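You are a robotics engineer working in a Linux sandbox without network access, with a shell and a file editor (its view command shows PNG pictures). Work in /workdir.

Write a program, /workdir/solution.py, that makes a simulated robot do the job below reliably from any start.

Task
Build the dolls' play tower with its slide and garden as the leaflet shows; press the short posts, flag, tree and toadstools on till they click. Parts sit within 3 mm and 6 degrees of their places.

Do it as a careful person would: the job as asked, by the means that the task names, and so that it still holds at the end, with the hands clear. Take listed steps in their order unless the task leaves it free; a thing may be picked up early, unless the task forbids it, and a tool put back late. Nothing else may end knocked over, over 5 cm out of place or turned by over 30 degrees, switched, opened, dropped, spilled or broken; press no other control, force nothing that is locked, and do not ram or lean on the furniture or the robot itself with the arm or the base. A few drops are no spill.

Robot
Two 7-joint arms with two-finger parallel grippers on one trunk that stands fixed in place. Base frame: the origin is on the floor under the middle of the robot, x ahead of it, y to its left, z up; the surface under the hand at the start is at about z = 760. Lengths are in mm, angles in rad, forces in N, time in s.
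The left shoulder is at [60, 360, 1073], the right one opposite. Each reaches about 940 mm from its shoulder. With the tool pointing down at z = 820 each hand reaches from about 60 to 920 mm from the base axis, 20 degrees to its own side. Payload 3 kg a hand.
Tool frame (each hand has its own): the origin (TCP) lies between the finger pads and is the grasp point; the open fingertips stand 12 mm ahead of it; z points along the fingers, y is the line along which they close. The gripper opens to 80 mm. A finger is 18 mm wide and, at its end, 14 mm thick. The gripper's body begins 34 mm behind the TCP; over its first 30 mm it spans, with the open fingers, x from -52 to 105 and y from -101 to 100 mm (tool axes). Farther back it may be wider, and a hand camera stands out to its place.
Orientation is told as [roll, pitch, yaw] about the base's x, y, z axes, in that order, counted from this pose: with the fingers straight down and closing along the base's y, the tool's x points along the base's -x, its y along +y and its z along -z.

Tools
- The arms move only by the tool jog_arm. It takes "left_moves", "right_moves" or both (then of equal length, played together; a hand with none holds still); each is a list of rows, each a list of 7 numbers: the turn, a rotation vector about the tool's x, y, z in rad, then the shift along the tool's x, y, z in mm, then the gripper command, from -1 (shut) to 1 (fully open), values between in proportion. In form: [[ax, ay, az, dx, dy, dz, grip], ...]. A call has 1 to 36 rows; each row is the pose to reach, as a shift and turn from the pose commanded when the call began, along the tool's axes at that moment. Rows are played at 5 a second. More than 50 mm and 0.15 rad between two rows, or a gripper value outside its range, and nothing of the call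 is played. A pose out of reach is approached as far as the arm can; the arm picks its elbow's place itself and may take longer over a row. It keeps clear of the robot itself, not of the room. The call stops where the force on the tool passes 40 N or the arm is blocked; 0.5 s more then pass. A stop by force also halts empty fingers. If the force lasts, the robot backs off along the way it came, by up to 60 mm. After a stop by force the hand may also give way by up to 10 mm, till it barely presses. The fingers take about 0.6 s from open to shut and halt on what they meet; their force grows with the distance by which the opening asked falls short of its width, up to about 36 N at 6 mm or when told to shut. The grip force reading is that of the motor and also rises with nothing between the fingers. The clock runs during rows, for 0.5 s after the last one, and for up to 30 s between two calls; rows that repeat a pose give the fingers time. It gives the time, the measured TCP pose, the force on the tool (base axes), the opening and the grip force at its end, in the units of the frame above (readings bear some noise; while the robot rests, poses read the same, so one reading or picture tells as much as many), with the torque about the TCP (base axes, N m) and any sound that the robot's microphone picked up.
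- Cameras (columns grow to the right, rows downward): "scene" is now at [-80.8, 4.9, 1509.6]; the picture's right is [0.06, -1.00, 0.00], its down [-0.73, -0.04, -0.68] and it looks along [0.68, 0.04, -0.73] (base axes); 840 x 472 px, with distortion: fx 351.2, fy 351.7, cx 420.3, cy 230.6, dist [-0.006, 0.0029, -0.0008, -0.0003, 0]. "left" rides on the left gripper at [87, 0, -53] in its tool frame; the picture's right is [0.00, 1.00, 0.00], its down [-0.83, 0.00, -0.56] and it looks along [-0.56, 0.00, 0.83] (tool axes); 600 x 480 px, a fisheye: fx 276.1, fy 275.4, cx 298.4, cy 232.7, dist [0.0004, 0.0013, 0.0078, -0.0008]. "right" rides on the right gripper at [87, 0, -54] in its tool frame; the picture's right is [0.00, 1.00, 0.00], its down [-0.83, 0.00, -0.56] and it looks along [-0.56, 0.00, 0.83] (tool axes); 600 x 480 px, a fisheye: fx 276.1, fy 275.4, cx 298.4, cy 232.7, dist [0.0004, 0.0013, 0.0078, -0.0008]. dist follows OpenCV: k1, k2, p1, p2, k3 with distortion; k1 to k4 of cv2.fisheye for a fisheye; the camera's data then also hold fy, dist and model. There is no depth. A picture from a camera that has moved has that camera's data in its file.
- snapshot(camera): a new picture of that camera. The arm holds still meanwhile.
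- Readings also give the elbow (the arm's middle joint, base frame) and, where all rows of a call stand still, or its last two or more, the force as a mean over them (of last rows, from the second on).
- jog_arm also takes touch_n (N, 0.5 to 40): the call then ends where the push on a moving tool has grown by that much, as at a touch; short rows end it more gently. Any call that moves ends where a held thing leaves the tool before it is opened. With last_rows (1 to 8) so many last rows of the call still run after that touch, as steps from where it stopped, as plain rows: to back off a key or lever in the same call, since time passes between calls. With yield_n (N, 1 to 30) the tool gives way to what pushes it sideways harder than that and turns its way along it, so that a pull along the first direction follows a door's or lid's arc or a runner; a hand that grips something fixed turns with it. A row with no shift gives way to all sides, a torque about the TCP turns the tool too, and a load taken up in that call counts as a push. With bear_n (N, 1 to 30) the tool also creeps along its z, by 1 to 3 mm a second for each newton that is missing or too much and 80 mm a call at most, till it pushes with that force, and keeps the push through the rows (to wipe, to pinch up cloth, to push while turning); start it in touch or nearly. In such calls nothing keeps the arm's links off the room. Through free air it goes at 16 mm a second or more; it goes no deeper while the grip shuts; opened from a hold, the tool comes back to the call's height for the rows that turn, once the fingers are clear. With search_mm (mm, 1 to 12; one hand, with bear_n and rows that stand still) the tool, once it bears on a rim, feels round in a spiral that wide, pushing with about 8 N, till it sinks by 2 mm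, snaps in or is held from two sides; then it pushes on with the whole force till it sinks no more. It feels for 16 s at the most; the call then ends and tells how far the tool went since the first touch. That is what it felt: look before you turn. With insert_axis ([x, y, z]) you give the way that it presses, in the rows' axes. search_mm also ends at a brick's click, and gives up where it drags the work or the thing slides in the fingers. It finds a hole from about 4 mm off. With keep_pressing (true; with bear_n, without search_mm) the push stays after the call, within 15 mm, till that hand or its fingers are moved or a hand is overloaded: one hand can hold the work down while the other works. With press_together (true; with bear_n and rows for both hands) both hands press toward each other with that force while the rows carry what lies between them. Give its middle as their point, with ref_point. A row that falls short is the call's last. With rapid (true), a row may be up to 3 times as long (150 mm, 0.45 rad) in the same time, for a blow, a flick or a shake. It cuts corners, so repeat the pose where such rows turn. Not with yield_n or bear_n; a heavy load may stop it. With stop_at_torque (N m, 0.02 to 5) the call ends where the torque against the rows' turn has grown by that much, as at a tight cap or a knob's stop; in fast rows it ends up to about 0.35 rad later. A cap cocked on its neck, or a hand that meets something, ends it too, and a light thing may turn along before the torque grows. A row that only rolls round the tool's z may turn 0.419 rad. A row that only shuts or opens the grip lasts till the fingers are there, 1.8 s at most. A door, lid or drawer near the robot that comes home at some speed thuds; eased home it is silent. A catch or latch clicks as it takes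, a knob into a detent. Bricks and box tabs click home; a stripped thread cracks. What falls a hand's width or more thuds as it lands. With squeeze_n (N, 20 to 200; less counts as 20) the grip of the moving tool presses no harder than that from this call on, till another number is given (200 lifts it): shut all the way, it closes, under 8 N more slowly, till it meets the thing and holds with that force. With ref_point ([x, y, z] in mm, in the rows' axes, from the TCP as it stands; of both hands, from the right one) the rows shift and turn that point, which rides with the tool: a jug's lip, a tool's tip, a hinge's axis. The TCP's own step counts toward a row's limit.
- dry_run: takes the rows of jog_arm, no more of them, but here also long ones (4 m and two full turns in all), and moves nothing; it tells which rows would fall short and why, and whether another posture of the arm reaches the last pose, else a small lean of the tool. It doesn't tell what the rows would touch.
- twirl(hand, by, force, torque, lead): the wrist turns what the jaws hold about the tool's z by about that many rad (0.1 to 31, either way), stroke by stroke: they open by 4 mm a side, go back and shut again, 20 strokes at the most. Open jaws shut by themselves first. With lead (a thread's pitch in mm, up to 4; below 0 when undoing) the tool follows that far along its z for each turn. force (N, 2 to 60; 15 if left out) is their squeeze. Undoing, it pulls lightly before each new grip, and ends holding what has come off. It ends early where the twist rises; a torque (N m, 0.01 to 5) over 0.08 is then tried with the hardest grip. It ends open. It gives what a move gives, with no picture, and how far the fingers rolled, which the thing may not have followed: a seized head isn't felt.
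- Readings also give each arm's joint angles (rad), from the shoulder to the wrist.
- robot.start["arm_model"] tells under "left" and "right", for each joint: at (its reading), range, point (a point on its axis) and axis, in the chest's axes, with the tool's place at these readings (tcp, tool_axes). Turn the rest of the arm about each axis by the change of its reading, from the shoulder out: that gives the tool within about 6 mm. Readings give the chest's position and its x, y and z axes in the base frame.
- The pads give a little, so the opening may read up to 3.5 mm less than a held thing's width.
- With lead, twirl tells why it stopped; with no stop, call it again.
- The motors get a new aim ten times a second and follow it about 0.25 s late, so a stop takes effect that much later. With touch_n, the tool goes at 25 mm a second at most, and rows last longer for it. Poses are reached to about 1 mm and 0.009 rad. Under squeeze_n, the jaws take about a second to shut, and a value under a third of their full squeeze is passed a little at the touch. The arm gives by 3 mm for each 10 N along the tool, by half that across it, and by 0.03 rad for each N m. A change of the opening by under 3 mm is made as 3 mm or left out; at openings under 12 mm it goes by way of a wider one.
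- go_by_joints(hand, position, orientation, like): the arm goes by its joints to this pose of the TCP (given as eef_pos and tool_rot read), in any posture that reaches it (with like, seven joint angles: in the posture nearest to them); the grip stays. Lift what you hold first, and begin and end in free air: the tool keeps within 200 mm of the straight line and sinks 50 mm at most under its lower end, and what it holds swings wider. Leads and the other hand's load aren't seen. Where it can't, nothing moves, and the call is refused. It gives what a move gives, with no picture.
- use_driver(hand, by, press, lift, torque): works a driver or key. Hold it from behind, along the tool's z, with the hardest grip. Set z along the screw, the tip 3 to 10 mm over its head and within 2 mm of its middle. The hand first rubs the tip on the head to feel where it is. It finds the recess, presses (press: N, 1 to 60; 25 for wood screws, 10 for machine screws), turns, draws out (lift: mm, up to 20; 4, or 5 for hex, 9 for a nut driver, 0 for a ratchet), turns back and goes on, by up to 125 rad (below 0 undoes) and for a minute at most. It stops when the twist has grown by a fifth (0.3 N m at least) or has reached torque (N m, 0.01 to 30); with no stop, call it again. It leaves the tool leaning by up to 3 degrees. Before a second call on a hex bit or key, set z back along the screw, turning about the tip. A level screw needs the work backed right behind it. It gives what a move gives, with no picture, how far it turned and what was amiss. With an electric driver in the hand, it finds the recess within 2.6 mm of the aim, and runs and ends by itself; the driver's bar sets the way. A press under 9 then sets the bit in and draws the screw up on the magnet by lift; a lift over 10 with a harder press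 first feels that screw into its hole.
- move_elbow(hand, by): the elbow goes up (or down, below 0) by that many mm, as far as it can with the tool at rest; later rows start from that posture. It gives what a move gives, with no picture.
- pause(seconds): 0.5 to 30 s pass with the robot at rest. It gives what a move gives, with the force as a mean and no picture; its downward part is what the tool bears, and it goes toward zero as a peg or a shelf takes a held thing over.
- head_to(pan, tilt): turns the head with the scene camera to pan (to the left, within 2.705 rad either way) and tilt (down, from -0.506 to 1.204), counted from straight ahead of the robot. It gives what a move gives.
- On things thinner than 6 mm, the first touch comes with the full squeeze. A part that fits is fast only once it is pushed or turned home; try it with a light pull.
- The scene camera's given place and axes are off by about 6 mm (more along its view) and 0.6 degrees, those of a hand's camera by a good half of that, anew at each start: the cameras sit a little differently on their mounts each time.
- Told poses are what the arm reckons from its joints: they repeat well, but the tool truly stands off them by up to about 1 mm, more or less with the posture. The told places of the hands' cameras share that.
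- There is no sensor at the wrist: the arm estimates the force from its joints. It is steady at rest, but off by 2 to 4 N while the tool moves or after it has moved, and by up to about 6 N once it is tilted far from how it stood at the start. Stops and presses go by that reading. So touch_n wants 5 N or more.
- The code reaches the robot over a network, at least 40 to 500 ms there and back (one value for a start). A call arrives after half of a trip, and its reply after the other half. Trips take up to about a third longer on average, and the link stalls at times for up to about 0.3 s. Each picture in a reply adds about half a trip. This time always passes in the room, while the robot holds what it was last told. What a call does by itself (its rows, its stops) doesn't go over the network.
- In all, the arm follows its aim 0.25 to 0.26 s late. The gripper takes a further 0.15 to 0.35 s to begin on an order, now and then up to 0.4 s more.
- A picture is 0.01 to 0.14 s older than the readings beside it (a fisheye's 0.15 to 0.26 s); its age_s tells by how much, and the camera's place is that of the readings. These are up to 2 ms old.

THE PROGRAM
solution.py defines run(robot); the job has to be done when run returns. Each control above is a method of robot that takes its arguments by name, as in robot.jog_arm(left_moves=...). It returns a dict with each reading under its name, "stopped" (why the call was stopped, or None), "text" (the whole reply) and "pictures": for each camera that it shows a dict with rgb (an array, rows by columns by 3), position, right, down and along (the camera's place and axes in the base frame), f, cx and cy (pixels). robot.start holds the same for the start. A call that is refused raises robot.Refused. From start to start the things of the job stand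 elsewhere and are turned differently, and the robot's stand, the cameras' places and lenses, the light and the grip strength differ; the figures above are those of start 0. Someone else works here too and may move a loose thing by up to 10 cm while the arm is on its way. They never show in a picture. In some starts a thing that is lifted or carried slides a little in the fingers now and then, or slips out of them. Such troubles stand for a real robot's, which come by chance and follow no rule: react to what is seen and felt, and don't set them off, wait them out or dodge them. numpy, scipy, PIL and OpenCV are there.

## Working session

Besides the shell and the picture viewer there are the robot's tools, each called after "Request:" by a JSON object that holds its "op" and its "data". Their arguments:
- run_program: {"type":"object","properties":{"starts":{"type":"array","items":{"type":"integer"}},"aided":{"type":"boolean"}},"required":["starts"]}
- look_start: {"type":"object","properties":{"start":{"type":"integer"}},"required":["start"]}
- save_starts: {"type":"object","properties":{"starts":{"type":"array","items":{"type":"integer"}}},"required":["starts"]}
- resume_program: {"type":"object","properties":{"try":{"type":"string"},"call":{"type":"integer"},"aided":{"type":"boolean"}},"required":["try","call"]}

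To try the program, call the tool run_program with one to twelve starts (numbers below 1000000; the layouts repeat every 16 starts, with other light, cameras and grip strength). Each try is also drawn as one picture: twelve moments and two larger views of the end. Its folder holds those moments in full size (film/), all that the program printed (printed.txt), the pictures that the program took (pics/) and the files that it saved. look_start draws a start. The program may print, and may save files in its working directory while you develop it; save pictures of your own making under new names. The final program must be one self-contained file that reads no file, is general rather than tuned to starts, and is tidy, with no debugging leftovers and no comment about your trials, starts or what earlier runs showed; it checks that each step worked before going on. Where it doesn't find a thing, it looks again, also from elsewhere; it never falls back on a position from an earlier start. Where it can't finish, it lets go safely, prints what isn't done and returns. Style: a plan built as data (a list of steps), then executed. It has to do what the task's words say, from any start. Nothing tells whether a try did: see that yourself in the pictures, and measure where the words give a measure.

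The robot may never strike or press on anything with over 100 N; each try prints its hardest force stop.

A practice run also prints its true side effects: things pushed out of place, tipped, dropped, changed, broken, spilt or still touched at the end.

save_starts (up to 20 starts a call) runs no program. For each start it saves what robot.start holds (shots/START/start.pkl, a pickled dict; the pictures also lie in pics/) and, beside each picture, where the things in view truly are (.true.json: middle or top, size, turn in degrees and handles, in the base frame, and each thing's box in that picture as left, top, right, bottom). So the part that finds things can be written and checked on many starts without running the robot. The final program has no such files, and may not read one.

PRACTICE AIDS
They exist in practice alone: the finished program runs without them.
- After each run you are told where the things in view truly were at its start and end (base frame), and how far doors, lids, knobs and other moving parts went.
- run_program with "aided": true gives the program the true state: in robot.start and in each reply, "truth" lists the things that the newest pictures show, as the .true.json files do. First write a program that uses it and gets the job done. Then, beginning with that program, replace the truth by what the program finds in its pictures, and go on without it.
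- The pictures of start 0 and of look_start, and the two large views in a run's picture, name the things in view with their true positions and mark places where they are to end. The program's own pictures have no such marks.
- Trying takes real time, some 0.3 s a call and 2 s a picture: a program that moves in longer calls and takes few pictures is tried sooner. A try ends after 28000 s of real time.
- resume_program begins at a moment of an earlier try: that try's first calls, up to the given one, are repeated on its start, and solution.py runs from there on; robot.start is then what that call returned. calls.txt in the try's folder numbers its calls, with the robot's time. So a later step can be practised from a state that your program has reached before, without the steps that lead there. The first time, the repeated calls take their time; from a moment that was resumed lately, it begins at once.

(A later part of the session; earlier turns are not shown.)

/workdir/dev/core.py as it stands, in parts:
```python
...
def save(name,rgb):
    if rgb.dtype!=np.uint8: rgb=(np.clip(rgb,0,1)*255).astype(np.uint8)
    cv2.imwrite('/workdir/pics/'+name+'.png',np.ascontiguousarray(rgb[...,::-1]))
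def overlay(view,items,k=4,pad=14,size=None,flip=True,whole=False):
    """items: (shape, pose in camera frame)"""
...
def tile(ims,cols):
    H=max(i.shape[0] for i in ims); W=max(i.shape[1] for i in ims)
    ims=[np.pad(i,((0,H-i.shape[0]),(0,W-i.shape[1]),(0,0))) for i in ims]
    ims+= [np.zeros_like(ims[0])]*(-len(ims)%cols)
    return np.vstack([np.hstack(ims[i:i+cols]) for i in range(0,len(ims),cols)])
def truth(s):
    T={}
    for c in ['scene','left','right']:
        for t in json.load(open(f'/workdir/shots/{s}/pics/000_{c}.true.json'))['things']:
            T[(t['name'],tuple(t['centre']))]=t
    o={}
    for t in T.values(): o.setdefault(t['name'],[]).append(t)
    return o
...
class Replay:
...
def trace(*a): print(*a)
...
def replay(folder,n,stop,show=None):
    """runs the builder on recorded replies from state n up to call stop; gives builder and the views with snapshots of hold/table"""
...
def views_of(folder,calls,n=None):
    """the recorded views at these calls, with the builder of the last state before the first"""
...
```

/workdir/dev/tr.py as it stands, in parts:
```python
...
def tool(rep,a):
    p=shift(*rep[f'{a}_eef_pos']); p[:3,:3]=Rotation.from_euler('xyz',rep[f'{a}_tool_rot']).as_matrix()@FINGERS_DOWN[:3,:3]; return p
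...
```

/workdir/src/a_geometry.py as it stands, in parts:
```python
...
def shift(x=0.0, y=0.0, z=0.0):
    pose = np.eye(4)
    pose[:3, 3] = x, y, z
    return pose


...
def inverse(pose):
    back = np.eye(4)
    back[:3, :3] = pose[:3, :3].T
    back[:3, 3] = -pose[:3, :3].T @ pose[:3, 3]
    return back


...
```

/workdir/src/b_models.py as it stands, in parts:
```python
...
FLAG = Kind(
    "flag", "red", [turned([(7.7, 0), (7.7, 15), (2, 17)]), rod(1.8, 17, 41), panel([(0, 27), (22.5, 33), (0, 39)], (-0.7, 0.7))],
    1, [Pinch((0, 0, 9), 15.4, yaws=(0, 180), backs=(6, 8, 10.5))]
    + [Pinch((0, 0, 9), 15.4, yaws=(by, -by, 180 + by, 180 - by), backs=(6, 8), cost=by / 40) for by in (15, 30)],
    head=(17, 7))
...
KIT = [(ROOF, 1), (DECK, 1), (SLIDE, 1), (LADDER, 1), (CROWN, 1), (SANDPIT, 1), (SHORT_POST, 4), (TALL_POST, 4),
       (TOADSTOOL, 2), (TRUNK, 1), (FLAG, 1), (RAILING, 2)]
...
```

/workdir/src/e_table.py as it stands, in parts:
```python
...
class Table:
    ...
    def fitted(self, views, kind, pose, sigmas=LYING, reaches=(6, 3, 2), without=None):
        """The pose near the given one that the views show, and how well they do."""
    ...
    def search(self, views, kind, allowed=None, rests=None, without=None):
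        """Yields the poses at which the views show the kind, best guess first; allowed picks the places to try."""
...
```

```bash
cd /workdir; cat src/i_builder.py dev/rec.py; cat dev/core.py dev/ed.py dev/pics.py
```

```text
# ---------------------------------------------------------------------------
# Carrying out the plan
# ---------------------------------------------------------------------------

DETOUR_COST = 3.5
WORST_COST = 60.0
ATTEMPTS = 16
FINAL_VIEWS = [(0, -10, 260), (75, 0, 260), (-85, 0, 260), (-170, 5, 260)]


class Stuck(Exception):
    """The job cannot go on."""


class Builder(Handler):
    """Chooses the moves for each step and sees them through."""

    def loose(self, kind=None):
        return [part for part in self.table.parts if not (part.step or part.lost) and kind in (None, part.kind)]

    def open_steps(self):
        return [step for step in PLAN if not any(part.step is step for part in self.table.parts)]

    def set_aside(self, part, bound, away_from=None):
        """The best move that stands a part where it can be taken to its seat later, or None."""
        table, best, steps = self.table, None, self.open_steps()
        step = next(step for step in steps if step.kind is part.kind)
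        now, later = Planner(table, part), Planner(table, part, ahead=steps[:steps.index(step)])
        for cost, stand in table.stands(part):
            if distance(stand, part.pose) < 15 or (away_from is not None and distance(stand, away_from) < 140):
                continue
            move = now.transfer(self.arms, part, stand, part.kind.raised, bound - cost)
            onward = move and later.transfer(self.arms, Thing(part.kind, stand), table.seat(step), step.travel,
                                             bound - cost - move.cost)
            if onward:
                best = move
                best.cost = bound = cost + move.cost + onward.cost
        return best

    def next_move(self, step):
        """The move that does the step, or one that makes way for it."""
        table, best, bound = self.table, None, WORST_COST
        seat = table.seat(step)
        for part in self.loose(step.kind):
            move = Planner(table, part).transfer(self.arms, part, seat, step.travel, bound)
            if move:
                best, bound, move.step = move, move.cost, step
        bound -= DETOUR_COST
        for part in self.loose(step.kind) if bound > 0 else []:
            move = self.set_aside(part, bound)
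            if move:
                best, bound = move, move.cost
            for other in self.loose():
                if other is not part and min(distance(other.pose, part.pose), distance(other.pose, seat)) < 140:
                    freed = Planner(table, part, other).transfer(self.arms, part, seat, step.travel, bound)
                    move = freed and self.set_aside(other, bound - freed.cost, part.pose)
                    if move:
                        best, bound = move, move.cost + freed.cost
        if not best:
            for part in self.loose(step.kind):
                part.lost = True
            raise Trouble("no hand can bring the part to its place")
        return best

    def onward_move(self, step):
        """The move that brings the held part to its seat or else aside, in the grip that it has now, or None."""
        table, hold = self.table, self.hold
        part, best, bound = hold.part, None, WORST_COST
        goals = [(DETOUR_COST + 6 + cost, stand, None) for cost, stand in table.stands(part) if hold.setbacks < 4]
        if part.kind is step.kind and hold.setbacks < 3:
            goals.insert(0, (0.0, table.seat(step), step))
        planner, grip = Planner(table, part), replace(hold.grip, tool=inverse(hold.inside))
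        for cost, goal, its_step in goals:
            put = planner.reach(hold.arm, grip, part.kind, goal, LIFT + (step.travel if its_step else 0), bound - cost)
            if put:
                bound = cost + put.cost
                best = Move(part, None, put, bound, its_step)
        return best

    def find_lost(self, kind):
        """Looks once for each thing that has gone missing, and again for those that are needed now."""
        for thing in self.table.things[::-1]:
            needed = thing.kind is PLATE or (thing.kind is kind and not self.loose(kind))
            while thing.lost and (thing.kind is PLATE or not self.hold) and thing.searches < (2 if needed else 1):
                self.find(thing)
        if self.table.plate.lost or not (self.hold or self.loose(kind)):
            raise Stuck(f"the {PLATE.name if self.table.plate.lost else kind.name} is not to be found")

    def advance(self, step):
        """Does the next thing that the step needs."""
        self.find_lost(step.kind)
        seated = [part for part in self.loose(step.kind) if self.table.sits(part, step)]
        if self.hold:
            move = self.onward_move(step)
            trace("=>", move and move.step and move.step.name, move and round(move.cost, 1))
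            self.place(move) if move else self.lay_down()
        elif not seated:
            move = self.next_move(step)
            trace("==", move.part.kind.name, move.step and move.step.name, move.take.arm.name, round(math.acos(-move.take.tool[2, 2]) / DEG), round(math.acos(-move.put.tool[2, 2]) / DEG), move.take.grip.pinch.point, round(move.cost, 1))
            self.pick(move.part, move.take)
            self.lift()
            self.place(move)
        else:
            part = seated[0]
            for _ in range(2):
                if step.clicks and not part.clicked:
                    self.press_home(part, step)
            part.step, part.pose = step, aligned(part.kind, self.table.seat(step), part.pose)
        self.aim = None

    def carry_out(self, step):
        for _ in range(ATTEMPTS):
            if step not in self.open_steps():
                return
            try:
                self.advance(step)
            except Trouble as trouble:
                print(f"{step.name}: {trouble}")
                trace("TROUBLE", trouble)
                with suppress(Trouble):
                    self.recover(trouble)
        if step in self.open_steps():
            raise Stuck(f"{step.name} did not work")

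    def inspect(self):
        """Looks at the tower from all round and opens again the steps whose parts are out of place."""
        table = self.table
        middle = table.plate.middle + 70 * UP
        arm = self.nearest_arm(middle)
        with suppress(Changed):
            for part in self.misplaced(self.look_round(arm, middle, FINAL_VIEWS), [(part, part.step) for part in table.parts]):
                if part.kind is not SANDPIT and all(step.host is not part.kind for step in PLAN):
                    with suppress(Trouble):
                        self.check_seat(part, part.step, arm, self.look_round(arm, part.middle, CLOSE_VIEWS[:2]))

    def finish(self):
        """Lets go of what is held and takes the hands clear."""
        with suppress(Trouble):
            if self.hold:
                self.lay_down()
        for arm in sorted(self.arms, key=lambda arm: -abs(arm.pose[1, 3])):
            with suppress(Trouble):
                self.park(arm)


def run(robot):
    builder = Builder(robot)
    try:
        builder.prepare()
        for _ in range(2):
            for step in PLAN:
                builder.carry_out(step)
            builder.inspect()
            if not builder.open_steps():
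                break
    except (Trouble, Stuck) as trouble:
        print(f"Stopped: {trouble}")
    builder.finish()
    undone = [step.name for step in builder.open_steps()]
    print(f"Not done: {', '.join(undone)}" if undone else "The play tower is built.")
# dev only: records replies for replay, saves the state at each step for resuming
import pickle as _pk, traceback as _tb, time as _tm, os as _os, json as _js
np.set_printoptions(precision=2,suppress=True,linewidth=200)
_R=[None]
_LOG=open('trace.txt','w')
def trace(*a): print(f'[{_R[0].base+len(_R[0].log)}]' if _R[0] else '',*a,file=_LOG,flush=True)
class _Rec:
    def __init__(s,r): s._r=r; s.start=r.start; s.Refused=r.Refused; s.log=[]; s.base=0
    def __getattr__(s,name):
        f=getattr(s._r,name)
        def call(**kw):
            try: rep=f(**kw)
            except s.Refused as e:
                s.log.append((name,kw,('refused',str(e)))); trace('REFUSED',name,e); raise
            d=dict(rep)
            if d.get('pictures'): d['pictures']={c:{**p,'rgb':cv2.imencode('.jpg',np.asarray(p['rgb']),[1,98,cv2.IMWRITE_JPEG_SAMPLING_FACTOR,cv2.IMWRITE_JPEG_SAMPLING_FACTOR_444])[1]} for c,p in d['pictures'].items()}
            s.log.append((name,kw,d)); return rep
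        return call
_KINDS={k.name:k for k in [k for k,_ in KIT]+[TRAY,PLATE]}
class _P(_pk.Pickler):
    def persistent_id(s,o):
        if isinstance(o,Kind): return ('kind',o.name)
        if isinstance(o,Step) and any(o is x for x in PLAN): return ('step',o.name)
        if isinstance(o,_Rec): return ('robot',0)
        if isinstance(o,type) and globals().get(o.__name__) is o and o.__module__==Kind.__module__: return ('cls',o.__name__)
class _U(_pk.Unpickler):
    def persistent_load(s,p):
        return {'kind':lambda n:_KINDS[n],'step':lambda n:[x for x in PLAN if x.name==n][0],'robot':lambda n:_R[0],'cls':lambda n:globals()[n]}[p[0]](p[1])
_run=run; _carry=Builder.carry_out
_CFG=_js.load(open('/workdir/dev/cfg.json'))
class _Stop(BaseException): pass
def _saving(self,step,*a):
    n=_R[0].base+len(_R[0].log)
    if step.name==_CFG.get('until'): raise _Stop()
    with open(f'state_{n}.pkl','wb') as f: _P(f).dump(self.__dict__)
    trace('state',step.name); return _carry(self,step,*a)
Builder.carry_out=_saving
def run(robot):
    r=_R[0]=_Rec(robot); t=_tm.time()
    try:
        if robot.start.get('clock',1)>0.5 and _CFG.get('state'):
            r.base=int(_CFG['state'].split('state_')[1].split('.')[0])
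            def init(self,robot):
                self.__dict__.update(_U(open(_CFG['state'],'rb')).load())
            Builder.__init__=init; Builder.prepare=lambda self:None
            def skipping(self,step,*a):
                if not any(p.step is step for p in self.table.parts): return _saving(self,step,*a)
            Builder.carry_out=skipping
        _run(r)
    except _Stop: pass
    except Exception as e: trace(_tb.format_exc()); print(repr(e))
    finally:
        _pk.dump((robot.start,r.log),open('rec.pkl','wb')); print('calls',len(r.log),'real s',round(_tm.time()-t),'cpu s',round(_tm.process_time()))
import glob,pickle,sys,os,json,time
for _f in sorted(glob.glob('/workdir/src/[a-y]_*.py')):
    exec(compile(open(_f).read(),_f,'exec'))
class FakeRobot:
    class Refused(Exception): pass
    def __init__(s,start): s.start=start
def save(name,rgb):
    if rgb.dtype!=np.uint8: rgb=(np.clip(rgb,0,1)*255).astype(np.uint8)
    cv2.imwrite('/workdir/pics/'+name+'.png',np.ascontiguousarray(rgb[...,::-1]))
def overlay(view,items,k=4,pad=14,size=None,flip=True,whole=False):
    """items: (shape, pose in camera frame)"""
    px=np.vstack([view.pixels(apply(T,s.outline(inverse(T)[:3,3],2000)[0])) for s,T in items]+[np.zeros((0,2))])
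    px=px[(np.abs(px)<2000).all(1)]
    if whole or not len(px): lo=np.zeros(2);hi=view.size
    else: lo=np.maximum(px.min(0)-pad,0).astype(int); hi=np.minimum(px.max(0)+pad,view.size).astype(int)
    if size:
        k=min(size[0]/(hi-lo)[0],size[1]/(hi-lo)[1]); c=(lo+hi)/2; W,H=size
    else:
        c=(lo+hi)/2; W,H=((hi-lo)*k).astype(int)
    M=np.array([[k,0,W/2-k*c[0]],[0,k,H/2-k*c[1]]])
    if flip: M=np.array([[-k,0,W/2+k*c[0]],[0,-k,H/2+k*c[1]]])
    im=(np.clip(cv2.warpAffine(view.rgb,M,(int(W),int(H)),flags=cv2.INTER_CUBIC),0,1)*255).astype(np.uint8)
    for u in px@M[:,:2].T+M[:,2]:
        cv2.circle(im,(int(round(u[0]*16)),int(round(u[1]*16))),14 if k>1.6 else 6,(255,255,0),-1,cv2.LINE_AA,4)
    return im
def ortho(view,cam,o,ex,ey,w,h,res=5,step=10,grid=True):
    u=(np.arange(int(w*res))+.5)/res-w/2; v=h/2-(np.arange(int(h*res))+.5)/res
    P=np.asarray(o,float)+u[None,:,None]*np.asarray(ex,float)+v[:,None,None]*np.asarray(ey,float)
    im=(np.clip(cv2.remap(view.rgb,view.pixels(apply(inverse(cam),P)).astype(np.float32),None,cv2.INTER_CUBIC),0,1)*255).astype(np.uint8)
    if grid:
      for k in range(-60,61):
        x=int(round((k*step+w/2)*res-.5)); y=int(round((h/2-k*step)*res-.5))
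        if 0<=x<im.shape[1]:
            im[::4,x]=(255,255,255) if k else (0,0,255); cv2.putText(im,str(k*step),(x+2,12),0,.4,(0,0,0),1)
        if 0<=y<im.shape[0]:
            im[y,::4]=(255,255,255) if k else (0,0,255); cv2.putText(im,str(k*step),(2,y-2),0,.4,(0,0,0),1)
    return im
def tile(ims,cols):
    H=max(i.shape[0] for i in ims); W=max(i.shape[1] for i in ims)
    ims=[np.pad(i,((0,H-i.shape[0]),(0,W-i.shape[1]),(0,0))) for i in ims]
    ims+= [np.zeros_like(ims[0])]*(-len(ims)%cols)
    return np.vstack([np.hstack(ims[i:i+cols]) for i in range(0,len(ims),cols)])
def truth(s):
    T={}
    for c in ['scene','left','right']:
        for t in json.load(open(f'/workdir/shots/{s}/pics/000_{c}.true.json'))['things']:
            T[(t['name'],tuple(t['centre']))]=t
    o={}
    for t in T.values(): o.setdefault(t['name'],[]).append(t)
    return o
np.set_printoptions(precision=2,suppress=True,linewidth=160)
class Replay:
    class Refused(Exception): pass
    class End(BaseException): pass
    def __init__(s,folder,stop=None):
        f=glob.glob(f'/workdir/runs/{folder}*/rec.pkl')[0]
        s.start,s.log=pickle.load(open(f,'rb')); s.n=0; s.stop=stop
    def __getattr__(s,name):
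        def call(**kw):
            if s.n>=len(s.log) or s.n==s.stop: raise s.End()
            nm,k,rep=s.log[s.n]; s.n+=1
            if nm!=name: print('replay diverged at',s.n,nm,name); raise s.End()
            if isinstance(rep,tuple): raise s.Refused(rep[1])
            rep=dict(rep)
            if rep.get('pictures'): rep['pictures']={c:{**p,'rgb':cv2.imdecode(p['rgb'],1)} for c,p in rep['pictures'].items()}
            return rep
        return call
class _U(pickle.Unpickler):
    def persistent_load(s,p):
        K={k.name:k for k in [k for k,_ in KIT]+[TRAY,PLATE]}
        return {'kind':lambda n:K[n],'step':lambda n:[x for x in PLAN if x.name==n][0],'robot':lambda n:None,'cls':lambda n:globals()[n]}[p[0]](p[1])
@cache
def _wb(folder): return {a:white_balance(p) for a,p in Replay(folder).start['pictures'].items()}
def state(folder,n,robot=None):
    b=Builder.__new__(Builder); b.__dict__.update(_U(open(glob.glob(f'/workdir/runs/{folder}*/state_{n}.pkl')[0],'rb')).load())
    for a in b.arms:
        a.robot=robot
        if not hasattr(a,'white_balance'): a.white_balance=_wb(folder)[a.name]
    return b
def trace(*a): print(*a)
def tilt_of(g): return round(math.degrees(math.atan2(g.tool[2,0],-g.tool[2,2])))
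def replay(folder,n,stop,show=None):
    """runs the builder on recorded replies from state n up to call stop; gives builder and the views with snapshots of hold/table"""
    R=Replay(folder); base=0
    if R.start.get('clock',1)>0.5: base=min(int(f.split('state_')[1][:-4]) for f in glob.glob(f'/workdir/runs/{folder}*/state_*.pkl'))
    R.n=n-base; R.stop=stop-base; b=state(folder,n,R); seen={}; _l=Arm.look; _p=Arm.play; last=[None]
    def note():
        if last[0]:
            k,v=last[0]; seen[k]=(v,[(t.kind,t.pose.copy()) for t in b.table.things]); last[0]=None
    def look(self):
        note(); v=_l(self); last[0]=(R.n+base,v); return v
    def play(self,*a,**k):
        note(); return _p(self,*a,**k)
    Arm.look=look; Arm.play=play
    try:
        for st in b.open_steps(): b.carry_out(st)
    except R.End: pass
    except Trouble as e: print('Trouble',e)
    finally: note(); Arm.look=_l; Arm.play=_p
    return b,seen
def shown(seen,k,names,size=(420,420),also=(),pad=25):
    v,things=seen[k]; cam=inverse(v.pose)
    c=[(np.linalg.norm(p[:3,3]-v.tool[:3,3]),kd,p) for kd,p in things if kd.name in names]
    _,kd,p=min(c,key=lambda x:x[0])
    return overlay(v,[(kd.looks[0][0],cam@p)]+[(sh,cam@things[-1][1]) for sh in also],size=size,pad=pad)
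def views_of(folder,calls,n=None):
    """the recorded views at these calls, with the builder of the last state before the first"""
    ns=sorted(int(f.split('state_')[1][:-4]) for f in glob.glob(f'/workdir/runs/{folder}*/state_*.pkl'))
    b=state(folder,n or max([k for k in ns if k<=calls[0]] or ns[:1])); R=Replay(folder); base=ns[0] if R.start.get('clock',1)>0.5 else 0; out=[]
    for c in calls:
        while R.log[c-1-base][0]!='snapshot': c+=1
        nm,k,rep=R.log[c-1-base]; arm=[a for a in b.arms if a.name==k['camera']][0]; p=rep['pictures'][arm.name]
        w=next((r[arm.name+'_width'] for _,_,r in R.log[c-1-base::-1] if arm.name+'_width' in r),80.)
        v=View({**p,'rgb':cv2.imdecode(p['rgb'],1)},arm); v.tool=v.told@inverse(arm.camera); v.hand=hand_in_view(w); out.append(v)
    return b,out
def both(v,kind,pose,size=(330,330),pad=30):
    import copy
    it=[(kind.looks[0][0],inverse(v.pose)@pose)]; w=copy.copy(v); w.rgb=np.repeat(v.likely(kind.colour)[...,None],3,2)*.7
    return [overlay(v,it,size=size,pad=pad),overlay(w,it,size=size,pad=pad)]
def sub(f,a,b):
    f='/workdir/src/'+f if '/' not in f else f
    s=open(f).read(); assert a in s,(f,a); open(f,'w').write(s.replace(a,b,1))
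def span(f,a,b,new):
    f='/workdir/src/'+f
    s=open(f).read(); i=s.index(a); j=s.index(b,i) if b else len(s); open(f,'w').write(s[:i]+new+s[j:])
from core import *
# pics.py FOLDER cols scale call…  : recorded pictures, turned upright
f=sys.argv[1]; cols=int(sys.argv[2]); k=float(sys.argv[3]); b,vs=views_of(f,[int(c) for c in sys.argv[4:]]); ims=[]
for c,v in zip(sys.argv[4:],vs):
    im=cv2.resize((np.clip(v.rgb[:420,60:540],0,1)*255).astype(np.uint8)[::-1,::-1],None,fx=k,fy=k,interpolation=cv2.INTER_AREA if k<1 else cv2.INTER_CUBIC); cv2.putText(im,c,(4,16),0,.6,(255,0,0),2); ims.append(im)
save('v',tile(ims,cols))
```

```bash
cd /workdir; ls runs | tail -12; grep -n "" runs/016_start3/trace.txt | sed -n '/\[19[0-9]\]/p;/\[20[0-6]\]/p' | cut -c1-420; echo; grep -n "short " runs/016_start2/trace.txt | grep -v "short post" | cut -c1-420; sed -n 194,203p runs/016_start3/calls.txt | cut -c1-300
```

```text
012_start0
013_start0
014_start0
014_start7
015_start0
015_start4
015_start7
015_start9
016_start1
016_start2
016_start3
016_start5
114:[191] lined [ 0.24 -0.25 15.38] 0.3
115:[192] sunk [ 0.04 -0.15  9.48] [0.  1.9 1.7]
116:[194] sunk [-1.06  0.05  2.08] [-0.3  1.6  2.2]
117:[195] press 18 -0.1 [-1.1  1.5  0.8]
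118:[196] heard snap
119:[196] press 27 -1.5 [-5.6  2.5 25.8]
120:[198] short 16.780283672306783 0.011211593330102425 ht_joint angles: [-0.389, -0.625, -0.068, 2.592, -0.04, 1.173, 0.033]
126:[198] TROUBLE the arm fell short

446:[642] short 21.116781255038337 0.5228929793259275 
459:[686] short 21.21768555777752 0.5309159117264953 right_joint angles: [-2.506, 1.028, 2.283, 2.527, -0.705, 1.468, 0.637]
194 433.3 s jog_arm
195 436.4 s jog_arm
196 441.1 s jog_arm
197 443.4 s jog_arm
198 446.2 s jog_arm
199 447.2 s jog_arm
200 450.1 s jog_arm
201 450.2 s snapshot
202 453.3 s jog_arm
203 453.5 s snapshot
```

```bash
cd /workdir; sed -n '/state toadstool 1/,$p' runs/016_start5/trace.txt | cut -c1-200 | head -120
```

```text
[536] state toadstool 1
[536] == toadstool toadstool 1 right 24 24 (0, 0, 19) 3.0
[540] part [ 2.47 -0.54 -0.73  0.   -0.    0.  ] 0.88 0.9 266
[545] hold [ 0.8 -0.3 -0.8] [-0.   2.5  0.1] 0.75 0.78 107 
[545] plate [0.77 0.81 0.13] [-0.01  0.02 -0.1 ] 0.89 457
[545] off [ -1.9  -18.17  58.33] 2.0
[547] hold [ 0.5 -0.1 -0.2] [-0.   1.2  0. ] 0.85 0.93 121 
[547] plate [ 0.17 -0.27 -0.04] [0.02 0.01 0.  ] 0.84 874
[547] off [-0.43 -0.48 22.85] 1.4
[549] hold [ 0.1 -0.  -0.1] [-0.   0.5  0. ] 0.84 0.94 117 
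[549] plate [ 0.15 -0.32  0.03] [ 0.    0.01 -0.02] 0.81 824
[549] off [-0.07  0.35 13.68] 1.0
[551] lined [-0.05  0.07 13.55] 0.2
[552] sunk [-0.18 -0.32  7.45] [ 0.3  0.6 -2.5]
[554] sunk [-0.18 -0.52  7.45] [-0.2  0.6 -2. ]
[555] lined [ 0.19 -0.1  13.42] 0.3
[556] sunk [-0.41 -2.26  7.12] [-0.7  0.2 -0.7]
[558] lined [-0.05  0.11 13.65] 0.3
[559] sunk [0.1  1.58 7.15] [-0.6  0.5 -0.3]
[560] lined [ 0.06  0.23 14.03] 0.2
[561] sunk [ 1.16 -1.62  7.13] [-0.6 -1.3 -1.5]
[563] lined [-0.35 -0.03 13.16] 0.4
[564] sunk [-1.44  1.42  7.46] [ 0.2 -0.7 -3. ]
[566] lined [ 0.16  0.08 13.33] 0.3
[567] sunk [-1.69  0.06  7.33] [-1.1  1.5  0. ]
[569] lined [-0.2  -0.24 13.24] 0.3
[570] sunk [1.32 0.97 7.24] [-1.4 -0.4 -1.5]
[571] lined [ 0.11  0.1  13.73] 0.3
[572] sunk [ 0.01 -3.24  6.83] [-0.2  0.7 -2.9]
[574] sunk [-0.13 -3.7   6.83] [ 0.4 -0.4 -2.9]
[577] lined [-0.19 -0.01 13.23] 0.1
[578] sunk [0.46 3.13 7.53] [-0.7  2.  -1.5]
[581] lined [ 0.45  0.54 13.53] 0.1
[582] sunk [ 0.7  -2.28  7.13] [ 0.4  0.5 -0.1]
[583] lined [ 0.19  0.11 13.45] 0.3
[584] sunk [-0.77  3.13  7.45] [ 1.5 -0.3 -1.5]
[586] lined [-0.13 -0.19 13.64] 0.4
[587] sunk [-1.93 -2.67  5.24] [ 0.   0.1 -0.7]
[589] sunk [-2.52 -3.06 -0.28] [-1.4  0.8  3.2]
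[590] heard snap
[590] press 18 -2.0 [0.9 2.9 0.7]
[595] plate [-1.38 -1.54 -0.16] [-0.02  0.01  0.3 ] 0.88 901
[595] placed toadstool 1 [-0.71  0.04 -1.62] [-0.23 -0.07 -0.07] 0.62 0.65 161 plate [629.32 -29.29 760.  ]
[595] state toadstool 2
[595] == toadstool toadstool 2 right 24 24 (0, 0, 19) 2.3
[599] unsure toadstool 0.0 0.0 173 7
[599] TROUBLE not where it was: toadstool
[607] locate toadstool [ 635. -299.  763.] 0 0.79 0.78 240 [ 631. -314.  773.] 64 0.68 0.84 173 [ 634. -289.  793.] 145 0.73 0.84 210 [ 628. -303.  798.] 153 0.69 0.82 203 [ 635. -299.  763.] 0 0.79 0
[607] == toadstool toadstool 2 right 24 24 (0, 0, 19) 2.3
[611] part [-1.34 -0.78 -0.66  0.    0.   -0.01] 0.92 0.96 281
[616] hold [ 0.7 -0.1 -0.5] [0.  1.7 0. ] 0.72 0.76 106 
[616] plate [0.6 0.4 0.1] [-0.01  0.06 -0.03] 0.86 538
[616] off [  2.78 -15.97  57.84] 1.8
[618] hold [0.1 0.4 0.3] [ 0.  -0.8 -0. ] 0.70 0.80 101 
[618] plate [ 0.39 -0.1   0.07] [-0.01  0.08  0.01] 0.85 1052
[618] off [-0.36 -0.09 23.64] 0.8
[620] hold [0.1 0.1 0. ] [ 0.1 -0.3  0. ] 0.74 0.91 107 
[620] plate [ 0.42 -0.07 -0.07] [-0.01  0.08 -0.01] 0.82 993
[620] off [-0.37  0.97 13.66] 0.4
[622] lined [-0.14  0.03 13.16] 0.3
[623] sunk [-0.14  0.29  7.76] [ 0.1 -0.5 -1.4]
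[625] sunk [0.36 0.23 7.66] [ 0.8  1.  -0.8]
[626] lined [ 0.29 -0.07 13.35] 0.4
[627] sunk [ 0.2  -1.57  7.65] [ 1.4  0.1 -2.1]
[628] lined [-0.07 -0.15 13.86] 0.1
[629] sunk [-0.08  1.24  7.66] [-0.5  1.2 -1.2]
[632] lined [-0.03 -0.25 13.06] 0.1
[633] sunk [ 1.52 -1.26  7.46] [-0.1  0.  -0.9]
[636] lined [-0.43  0.63 13.06] 0.1
[637] sunk [-1.62  0.74  7.56] [ 2.1 -0.7 -0.4]
[640] lined [-0.04  0.37 13.26] 0.2
[641] sunk [-1.92 -0.92  7.26] [ 0.2  0.3 -1.4]
[643] sunk [-2.02 -0.96  7.16] [-1.1 -0.1 -0.7]
[646] lined [ 0.38  0.26 13.36] 0.1
[647] sunk [1.78 0.94 7.86] [-0.4 -0.2 -0.5]
[650] lined [ 0.56 -0.04 13.95] 0.3
[651] sunk [ 0.89 -3.43  7.75] [-0.3 -0.5 -2.6]
[653] lined [-0.23 -0.18 13.55] 0.4
[654] sunk [-0.25  3.31  7.75] [ 0.7  0.4 -1. ]
[656] lined [-0.12 -0.16 13.85] 0.3
[657] sunk [ 1.25 -2.56  7.85] [-0.4  0.6 -1.8]
[659] lined [ 0.05 -0.24 13.45] 0.3
[660] sunk [-1.81  2.63  7.55] [ 1.  -0.6  0.3]
[663] lined [ 0.31 -0.43 13.26] 0.2
[664] sunk [-0.92 -3.02  7.66] [ 1.2  0.9 -1.7]
[667] lined [ 0.26  0.01 13.84] 0.4
[668] sunk [1.49 2.69 7.54] [ 0.2  0.4 -2.2]
[671] lined [ 0.29  0.19 12.94] 0.4
[672] sunk [0.09 0.09 7.64] [-0.8  0.4 -1.9]
[673] search [-3.77  0.44 -0.14] stopped in row 2 (right hand): it sank and bears again, or is held from two sides; the commanded pose is now the measured one
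[674] sunk [-3.67  0.34 -0.14] [-0.3  1.7 -0.3]
[675] heard snap
[675] press 18 -1.3 [ 1.   1.3 -1. ]
[680] plate [-1.3  -0.07  0.41] [-0.04 -0.01 -0.02] 0.79 875
[680] placed toadstool 2 [-0.24  0.14 -1.75] [-0.02  0.33 -0.17] 0.63 0.7 166 plate [629.39 -29.15 760.  ]
[680] state crown
[680] == crown crown right 0 0 (0, 0, 24) 0.1
[684] part [ 0.16  1.19  0.12  0.   -0.    0.01] 0.51 0.79 264
[689] hold [-0.8 -0.1 -0.6] [-0. -2. -0.] 0.63 0.76 210 
[689] plate [0.05 0.02 0.06] [ 0.01  0.   -0.02] 0.99 458
[689] host [ 0.44 -0.39  0.03] [ 0.01 -0.   -0.  ] 0.53 81
[689] off [-0.74 -0.01 57.58] 2.3
[691] hold [ 0.2 -0.  -0.3] [ 0.  -0.7 -0. ] 0.73 0.77 236 
[691] plate [-0.06  0.13  0.07] [ 0.03 -0.01  0.06] 0.98 943
[691] host [ 0.8  -0.35  0.1 ] [-0.   -0.    0.01] 0.41 132
[691] off [ 0.    0.88 22.47] 0.8
[693] hold [ 0.1  0.  -0.1] [-0.   0.   0.1] 0.75 0.79 248 
[693] plate [-0.07 -0.01 -0.06] [ 0.03  0.   -0.01] 0.98 961
[693] host [ 0.77 -0.4   0.08] [-0.   -0.    0.01] 0.28 93
[693] off [ 0.06 -0.04 13.11] 0.3
[693] lined [ 0.06 -0.04 13.11] 0.3
[694] sunk [-0.25  0.26  8.42] [-0.7  2.6 -1.3]
[695] heard snap
[696] sunk [-1.53  0.2   1.41] [-1.8  0.1 -0.9]
[701] plate [0.65 0.69 0.56] [ 0.01 -0.01 -0.12] 0.9 954
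[701] placed crown [-0.15 -0.32 -0.47] [ 0.02  0.11 -0.49] 0.52 0.9 274 plate [629.75 -29.78 760.  ]
[709] plate [-0.14  1.26 -0.03] [0.02 0.02 0.19] 0.96 1766
[709] placed roof [-0.25  0.26 -0.97] [ 0.16  0.39 -0.24] 0.87 0.94 1547 plate [629.61 -28.52 760.  ]
[709] placed deck [ 0.34  0.03 -0.62] [-0.13  0.26  0.16] 0.72 0.81 287 plate [629.61 -28.52 760.  ]
[709] placed short post 3 [-0.08  0.13  0.98] [ 0.13  0.08 -0.  ] 0.77 0.79 69 plate [629.61 -28.52 760.  ]
```

```bash
cd /workdir/dev; cat > t40.py <<'E'
from core import *
b,seen=replay('016_start5',536,597)
print(sorted(seen))
ims=[]
for k in sorted(seen):
    v,things=seen[k]; cam=inverse(v.pose)
    c=[(np.linalg.norm(p[:3,3]-v.tool[:3,3]),kd,p) for kd,p in things if kd.name=='toadstool']
    _,kd,p=min(c,key=lambda x:x[0])
    im=overlay(v,[(kd.solid,cam@p)],size=(400,400),pad=14); cv2.putText(im,str(k),(4,16),0,.6,(255,0,0),2); ims.append(im)
save('v',tile(ims,4))
E
python t40.py 2>&1 | tail -3; sed -n 120,126p ../runs/016_start3/trace.txt | cut -c1-300
```

```text
TROUBLE the arm fell short
replay diverged at 593 snapshot jog_arm
[538, 540, 545, 547, 549]
[198] short 16.780283672306783 0.011211593330102425 ht_joint angles: [-0.389, -0.625, -0.068, 2.592, -0.04, 1.173, 0.033]
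right_elbow: [-50.9, -319.9, 1378.0]
left joints allow a turn about the tool's z of: [4.538, -1.745]
chest position: [-0.0, 0.1, 1073.0]
chest axes: [[1.0, 0.0, 0.0], [0.0, 1.0, 0.0], [0.0, 0.0, 1.0]]
head pan, tilt: [0.07, 0.792]
[198] TROUBLE the arm fell short
```

View /workdir/pics/v.png

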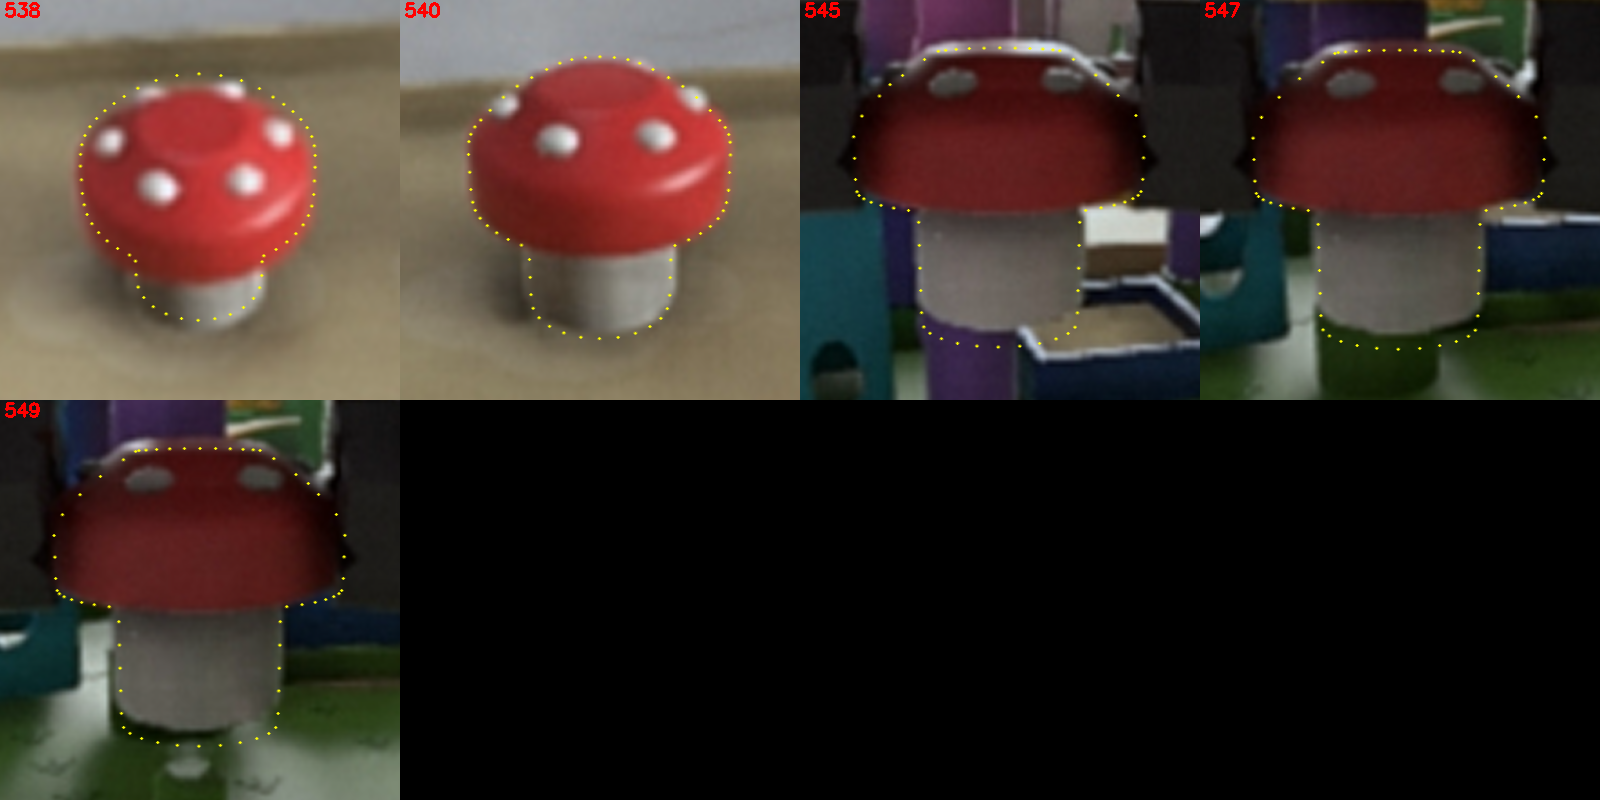

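```bash
cd /workdir/dev; cat > zs.py <<'E'
from core import *
import re
# free-height fits of the parts in the trays from the survey's views plus the two approach views
res={}
for f in sys.argv[1:]:
    ns=sorted(int(x.split('state_')[1][:-4]) for x in glob.glob(f'/workdir/runs/{f}*/state_*.pkl'))
    R=Replay(f); snaps=[i+1 for i,(nm,k,r) in enumerate(R.log) if nm=='snapshot']
    b,sv=views_of(f,[c for c in snaps if c<=ns[0]])
    tr=open(f'/workdir/runs/{f}/trace.txt').read().split('\n')
    picks=[];cur=None
    for l in tr:
        m=re.match(r'\[(\d+)\] == ',l)
        if m: cur=[k for k,_ in KIT if l[m.end():].startswith(k.name)][0]
        m=re.match(r'\[(\d+)\] part ',l)
        if m and cur: picks.append((cur,int(m[1]))); cur=None
    for kind,c in picks:
        cs=[s for s in snaps if s<=c][-2:]
        _,av=views_of(f,cs,ns[0])
        tcp=(av[-1].tool@shift(z=45))[:3,3]
        p=min([p for p in b.table.parts if p.kind is kind],key=lambda p:np.linalg.norm(p.middle-tcp))
        if np.linalg.norm(p.middle-tcp)>60: continue
        near=[v for v in sv if np.linalg.norm(v.pose[:3,3]-p.middle)<330]
        pose=shift(z=b.table.height+4+kind.raised-p.pose[2,3])@p.pose
        _,r=b.table.fitted(near+av,kind,pose,(4,4,4,.003,.003,.1),(6,3,2),p)
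        if r.good: res.setdefault(kind.name,[]).append(r.values[2])
for k,v in res.items(): print(f'{k:12s} {np.median(v):5.2f}',np.array(v).round(1))
E
python zs.py 015_start0 015_start4 015_start7 016_start1 016_start2 016_start5; grep -h "placed" ../runs/01[56]*/trace.txt | python -c "
import sys,re,numpy as np
d={}
for l in sys.stdin:
    m=re.match(r'\[\d+\] placed (\D+?)(?: \d)? \[(.*?)\]',l)
    if m: d.setdefault(m[1],[]).append([float(x) for x in m[2].split()])
for k,v in d.items(): print(k,len(v),np.median(v,0).round(2),np.std(v,0).round(2))
"
```

```text
sandpit       0.11 [-0.5  0.8  0.9  1.  -0.8 -0.8]
short post   -0.65 [-2.3 -0.3 -0.4 -0.7  0.7 -0.8 -0.8 -1.4 -0.6  0.6 -0.  -0.5 -0.8 -0.2 -0.6 -0.4 -0.7 -0.9 -2.5  0.8 -1.1 -0.8 -0.7 -0.1]
deck         -0.83 [-0.9 -1.2 -0.7 -0.6 -0.9 -0.8]
slide         0.55 [ 0.8  0.   0.5  1.  -0.3  1.3 -0.5]
railing       0.78 [-0.   1.4  1.3 -2.   1.7  3.6 -0.1  0.6  0.5  0.9  0.8  0.2  1.8]
ladder        0.28 [-0.2  0.3  1.1  0.5 -1.6]
tall post    -0.09 [ 0.6  1.1 -1.9 -1.3 -0.2  1.3  1.1 -0.1  0.6 -0.2 -1.1  0.3 -0.8  0.1 -1.8 -0.   0.4 -0.2 -1.7]
roof          1.21 [ 2.8  1.2  0.9 -0.1  1.6]
trunk         0.51 [ 0.5  1.1  1.2  0.1 -0.6]
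flag         -1.70 [-1.9 -0.2  0.7 -2.3 -1.7]
toadstool    -1.25 [-0.5 -1.  -1.3 -2.7 -0.3 -1.5 -2.2]
crown        -0.01 [ 0.7 -0.8]
sandpit 10 [-0.01 -0.03 -0.15] [1.01 1.05 1.41]
short post 35 [-0.06 -0.01  0.13] [0.33 0.39 0.46]
deck 9 [-0.02  0.24 -0.46] [0.61 0.75 0.64]
ladder 9 [-0.44 -0.27 -0.14] [1.15 0.81 1.13]
slide 9 [-0.15  0.67  0.94] [0.93 0.43 1.51]
railing 17 [ 0.07  0.05 -0.11] [0.58 0.8  1.17]
tall post 32 [-0.29  0.02 -0.41] [0.52 0.56 0.68]
roof 8 [-0.11 -0.03 -1.02] [0.62 0.71 0.84]
trunk 12 [-0.02 -0.16  0.74] [0.26 0.35 0.58]
toadstool 11 [-0.24  0.28 -1.23] [1.01 0.64 0.53]
crown 4 [-0.44 -0.17  0.36] [0.66 0.25 0.57]
flag 10 [ 0.2   0.08 -3.08] [0.74 1.76 4.61]
```

```bash
cd /workdir/dev; cat > t41.py <<'E'
from core import *
for s in range(0,16):
    try: T=truth(s)
    except Exception as e: continue
    for n,v in T.items():
        if any(w in n for w in ('flag','toad','trunk','crown','tree','roof')): print(s,n,[(t['centre'],t.get('size')) for t in v][:1])
    if s>1: break
import re
ims=[]
for f in ('015_start0','016_start5','016_start2'):
    tr=open(f'/workdir/runs/{f}/trace.txt').read()
    c=int(re.search(r'\[(\d+)\] state flag',tr)[1]); c2=int(re.search(r'\[(\d+)\] part',tr[tr.index('state flag'):])[1])
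    R=Replay(f); snaps=[i+1 for i,(nm,k,r) in enumerate(R.log) if nm=='snapshot']
    b,vs=views_of(f,[s for s in snaps if c<s<=c2],c)
    p=[p for p in b.table.parts if p.kind is FLAG][0]
    pose,r=b.table.fitted(vs,FLAG,p.pose,(4,4,.01,.003,.003,.1),(6,3,2),p)
    ims+=[overlay(v,[(FLAG.solid,inverse(v.pose)@pose)],size=(400,400),pad=14) for v in vs[-2:]]
    c3=[s for s in snaps if s>c2][:3]
    b,vs=views_of(f,c3,c)
    for v in vs[1:]:
        im=(np.clip(v.rgb[150:390,180:420],0,1)*255).astype(np.uint8)[::-1,::-1]; ims.append(cv2.resize(im,(400,400),interpolation=cv2.INTER_CUBIC))
save('v',tile(ims,4))
E
python t41.py
```

```text
0 tower roof [([776.0, 366.0, 794.0], [112.0, 112.0, 60.0])]
1 tower roof [([823.0, 264.0, 794.0], [112.0, 112.0, 60.0])]
2 tower roof [([826.0, 366.0, 794.0], [112.0, 112.0, 60.0])]Traceback (most recent call last):
  File "/workdir/dev/t41.py", line 12, in <module>
    c=int(re.search(r'\[(\d+)\] state flag',tr)[1]); c2=int(re.search(r'\[(\d+)\] part',tr[tr.index('state flag'):])[1])
          ~~~~~~~~~~~~~~~~~~~~~~~~~~~~~~~~~~~~~^^^
TypeError: 'NoneType' object is not subscriptable
```

View /workdir/pics/v.png

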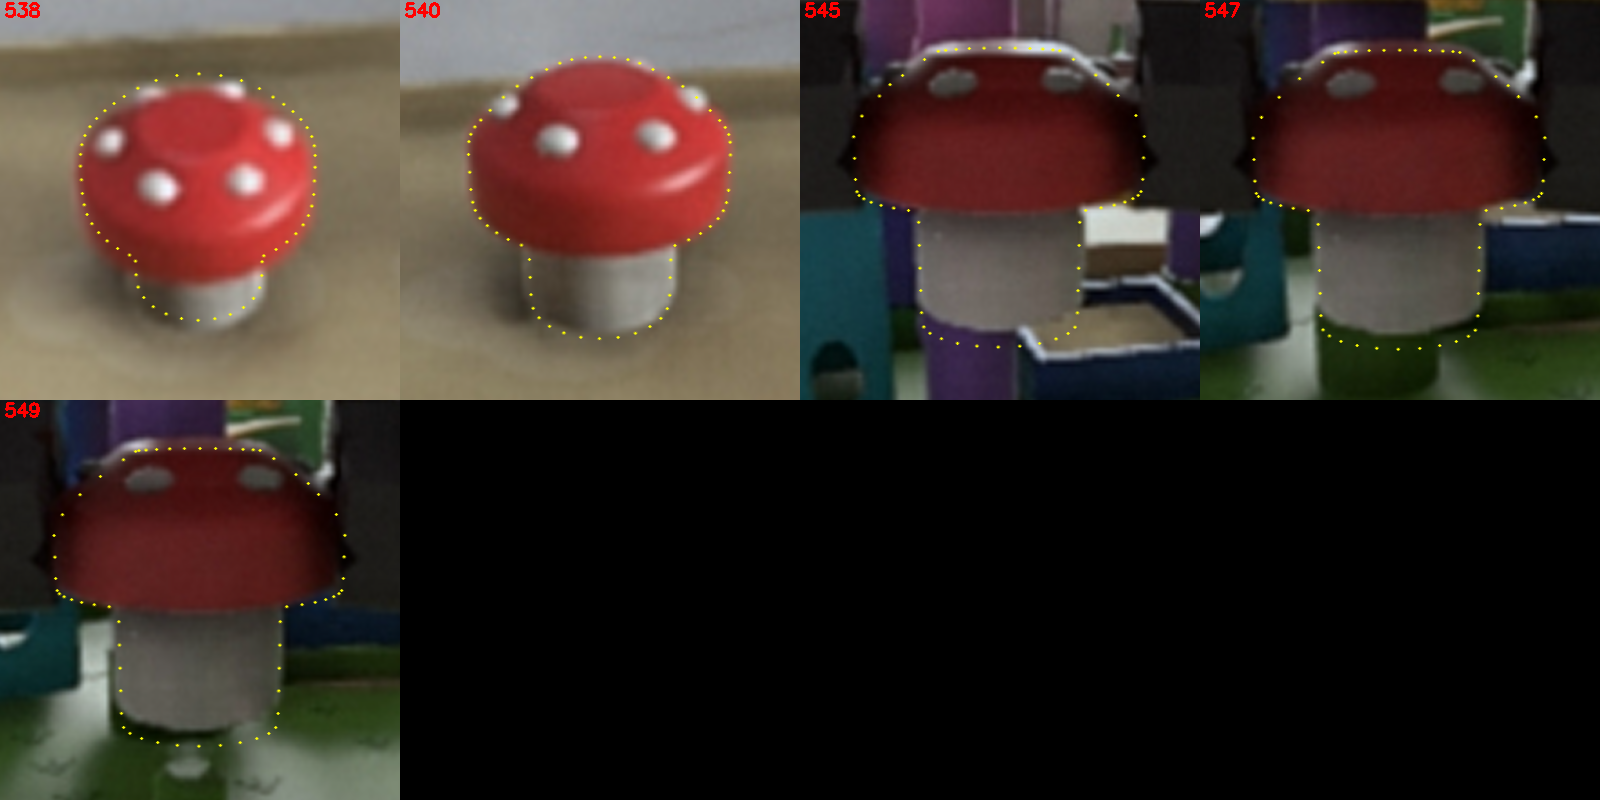

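```bash
cd /workdir/dev; sed -i "s/('015_start0','016_start5','016_start2')/('016_start1','016_start5','016_start2')/" t41.py; python t41.py
```

```text
0 tower roof [([776.0, 366.0, 794.0], [112.0, 112.0, 60.0])]
1 tower roof [([823.0, 264.0, 794.0], [112.0, 112.0, 60.0])]
2 tower roof [([826.0, 366.0, 794.0], [112.0, 112.0, 60.0])]
```

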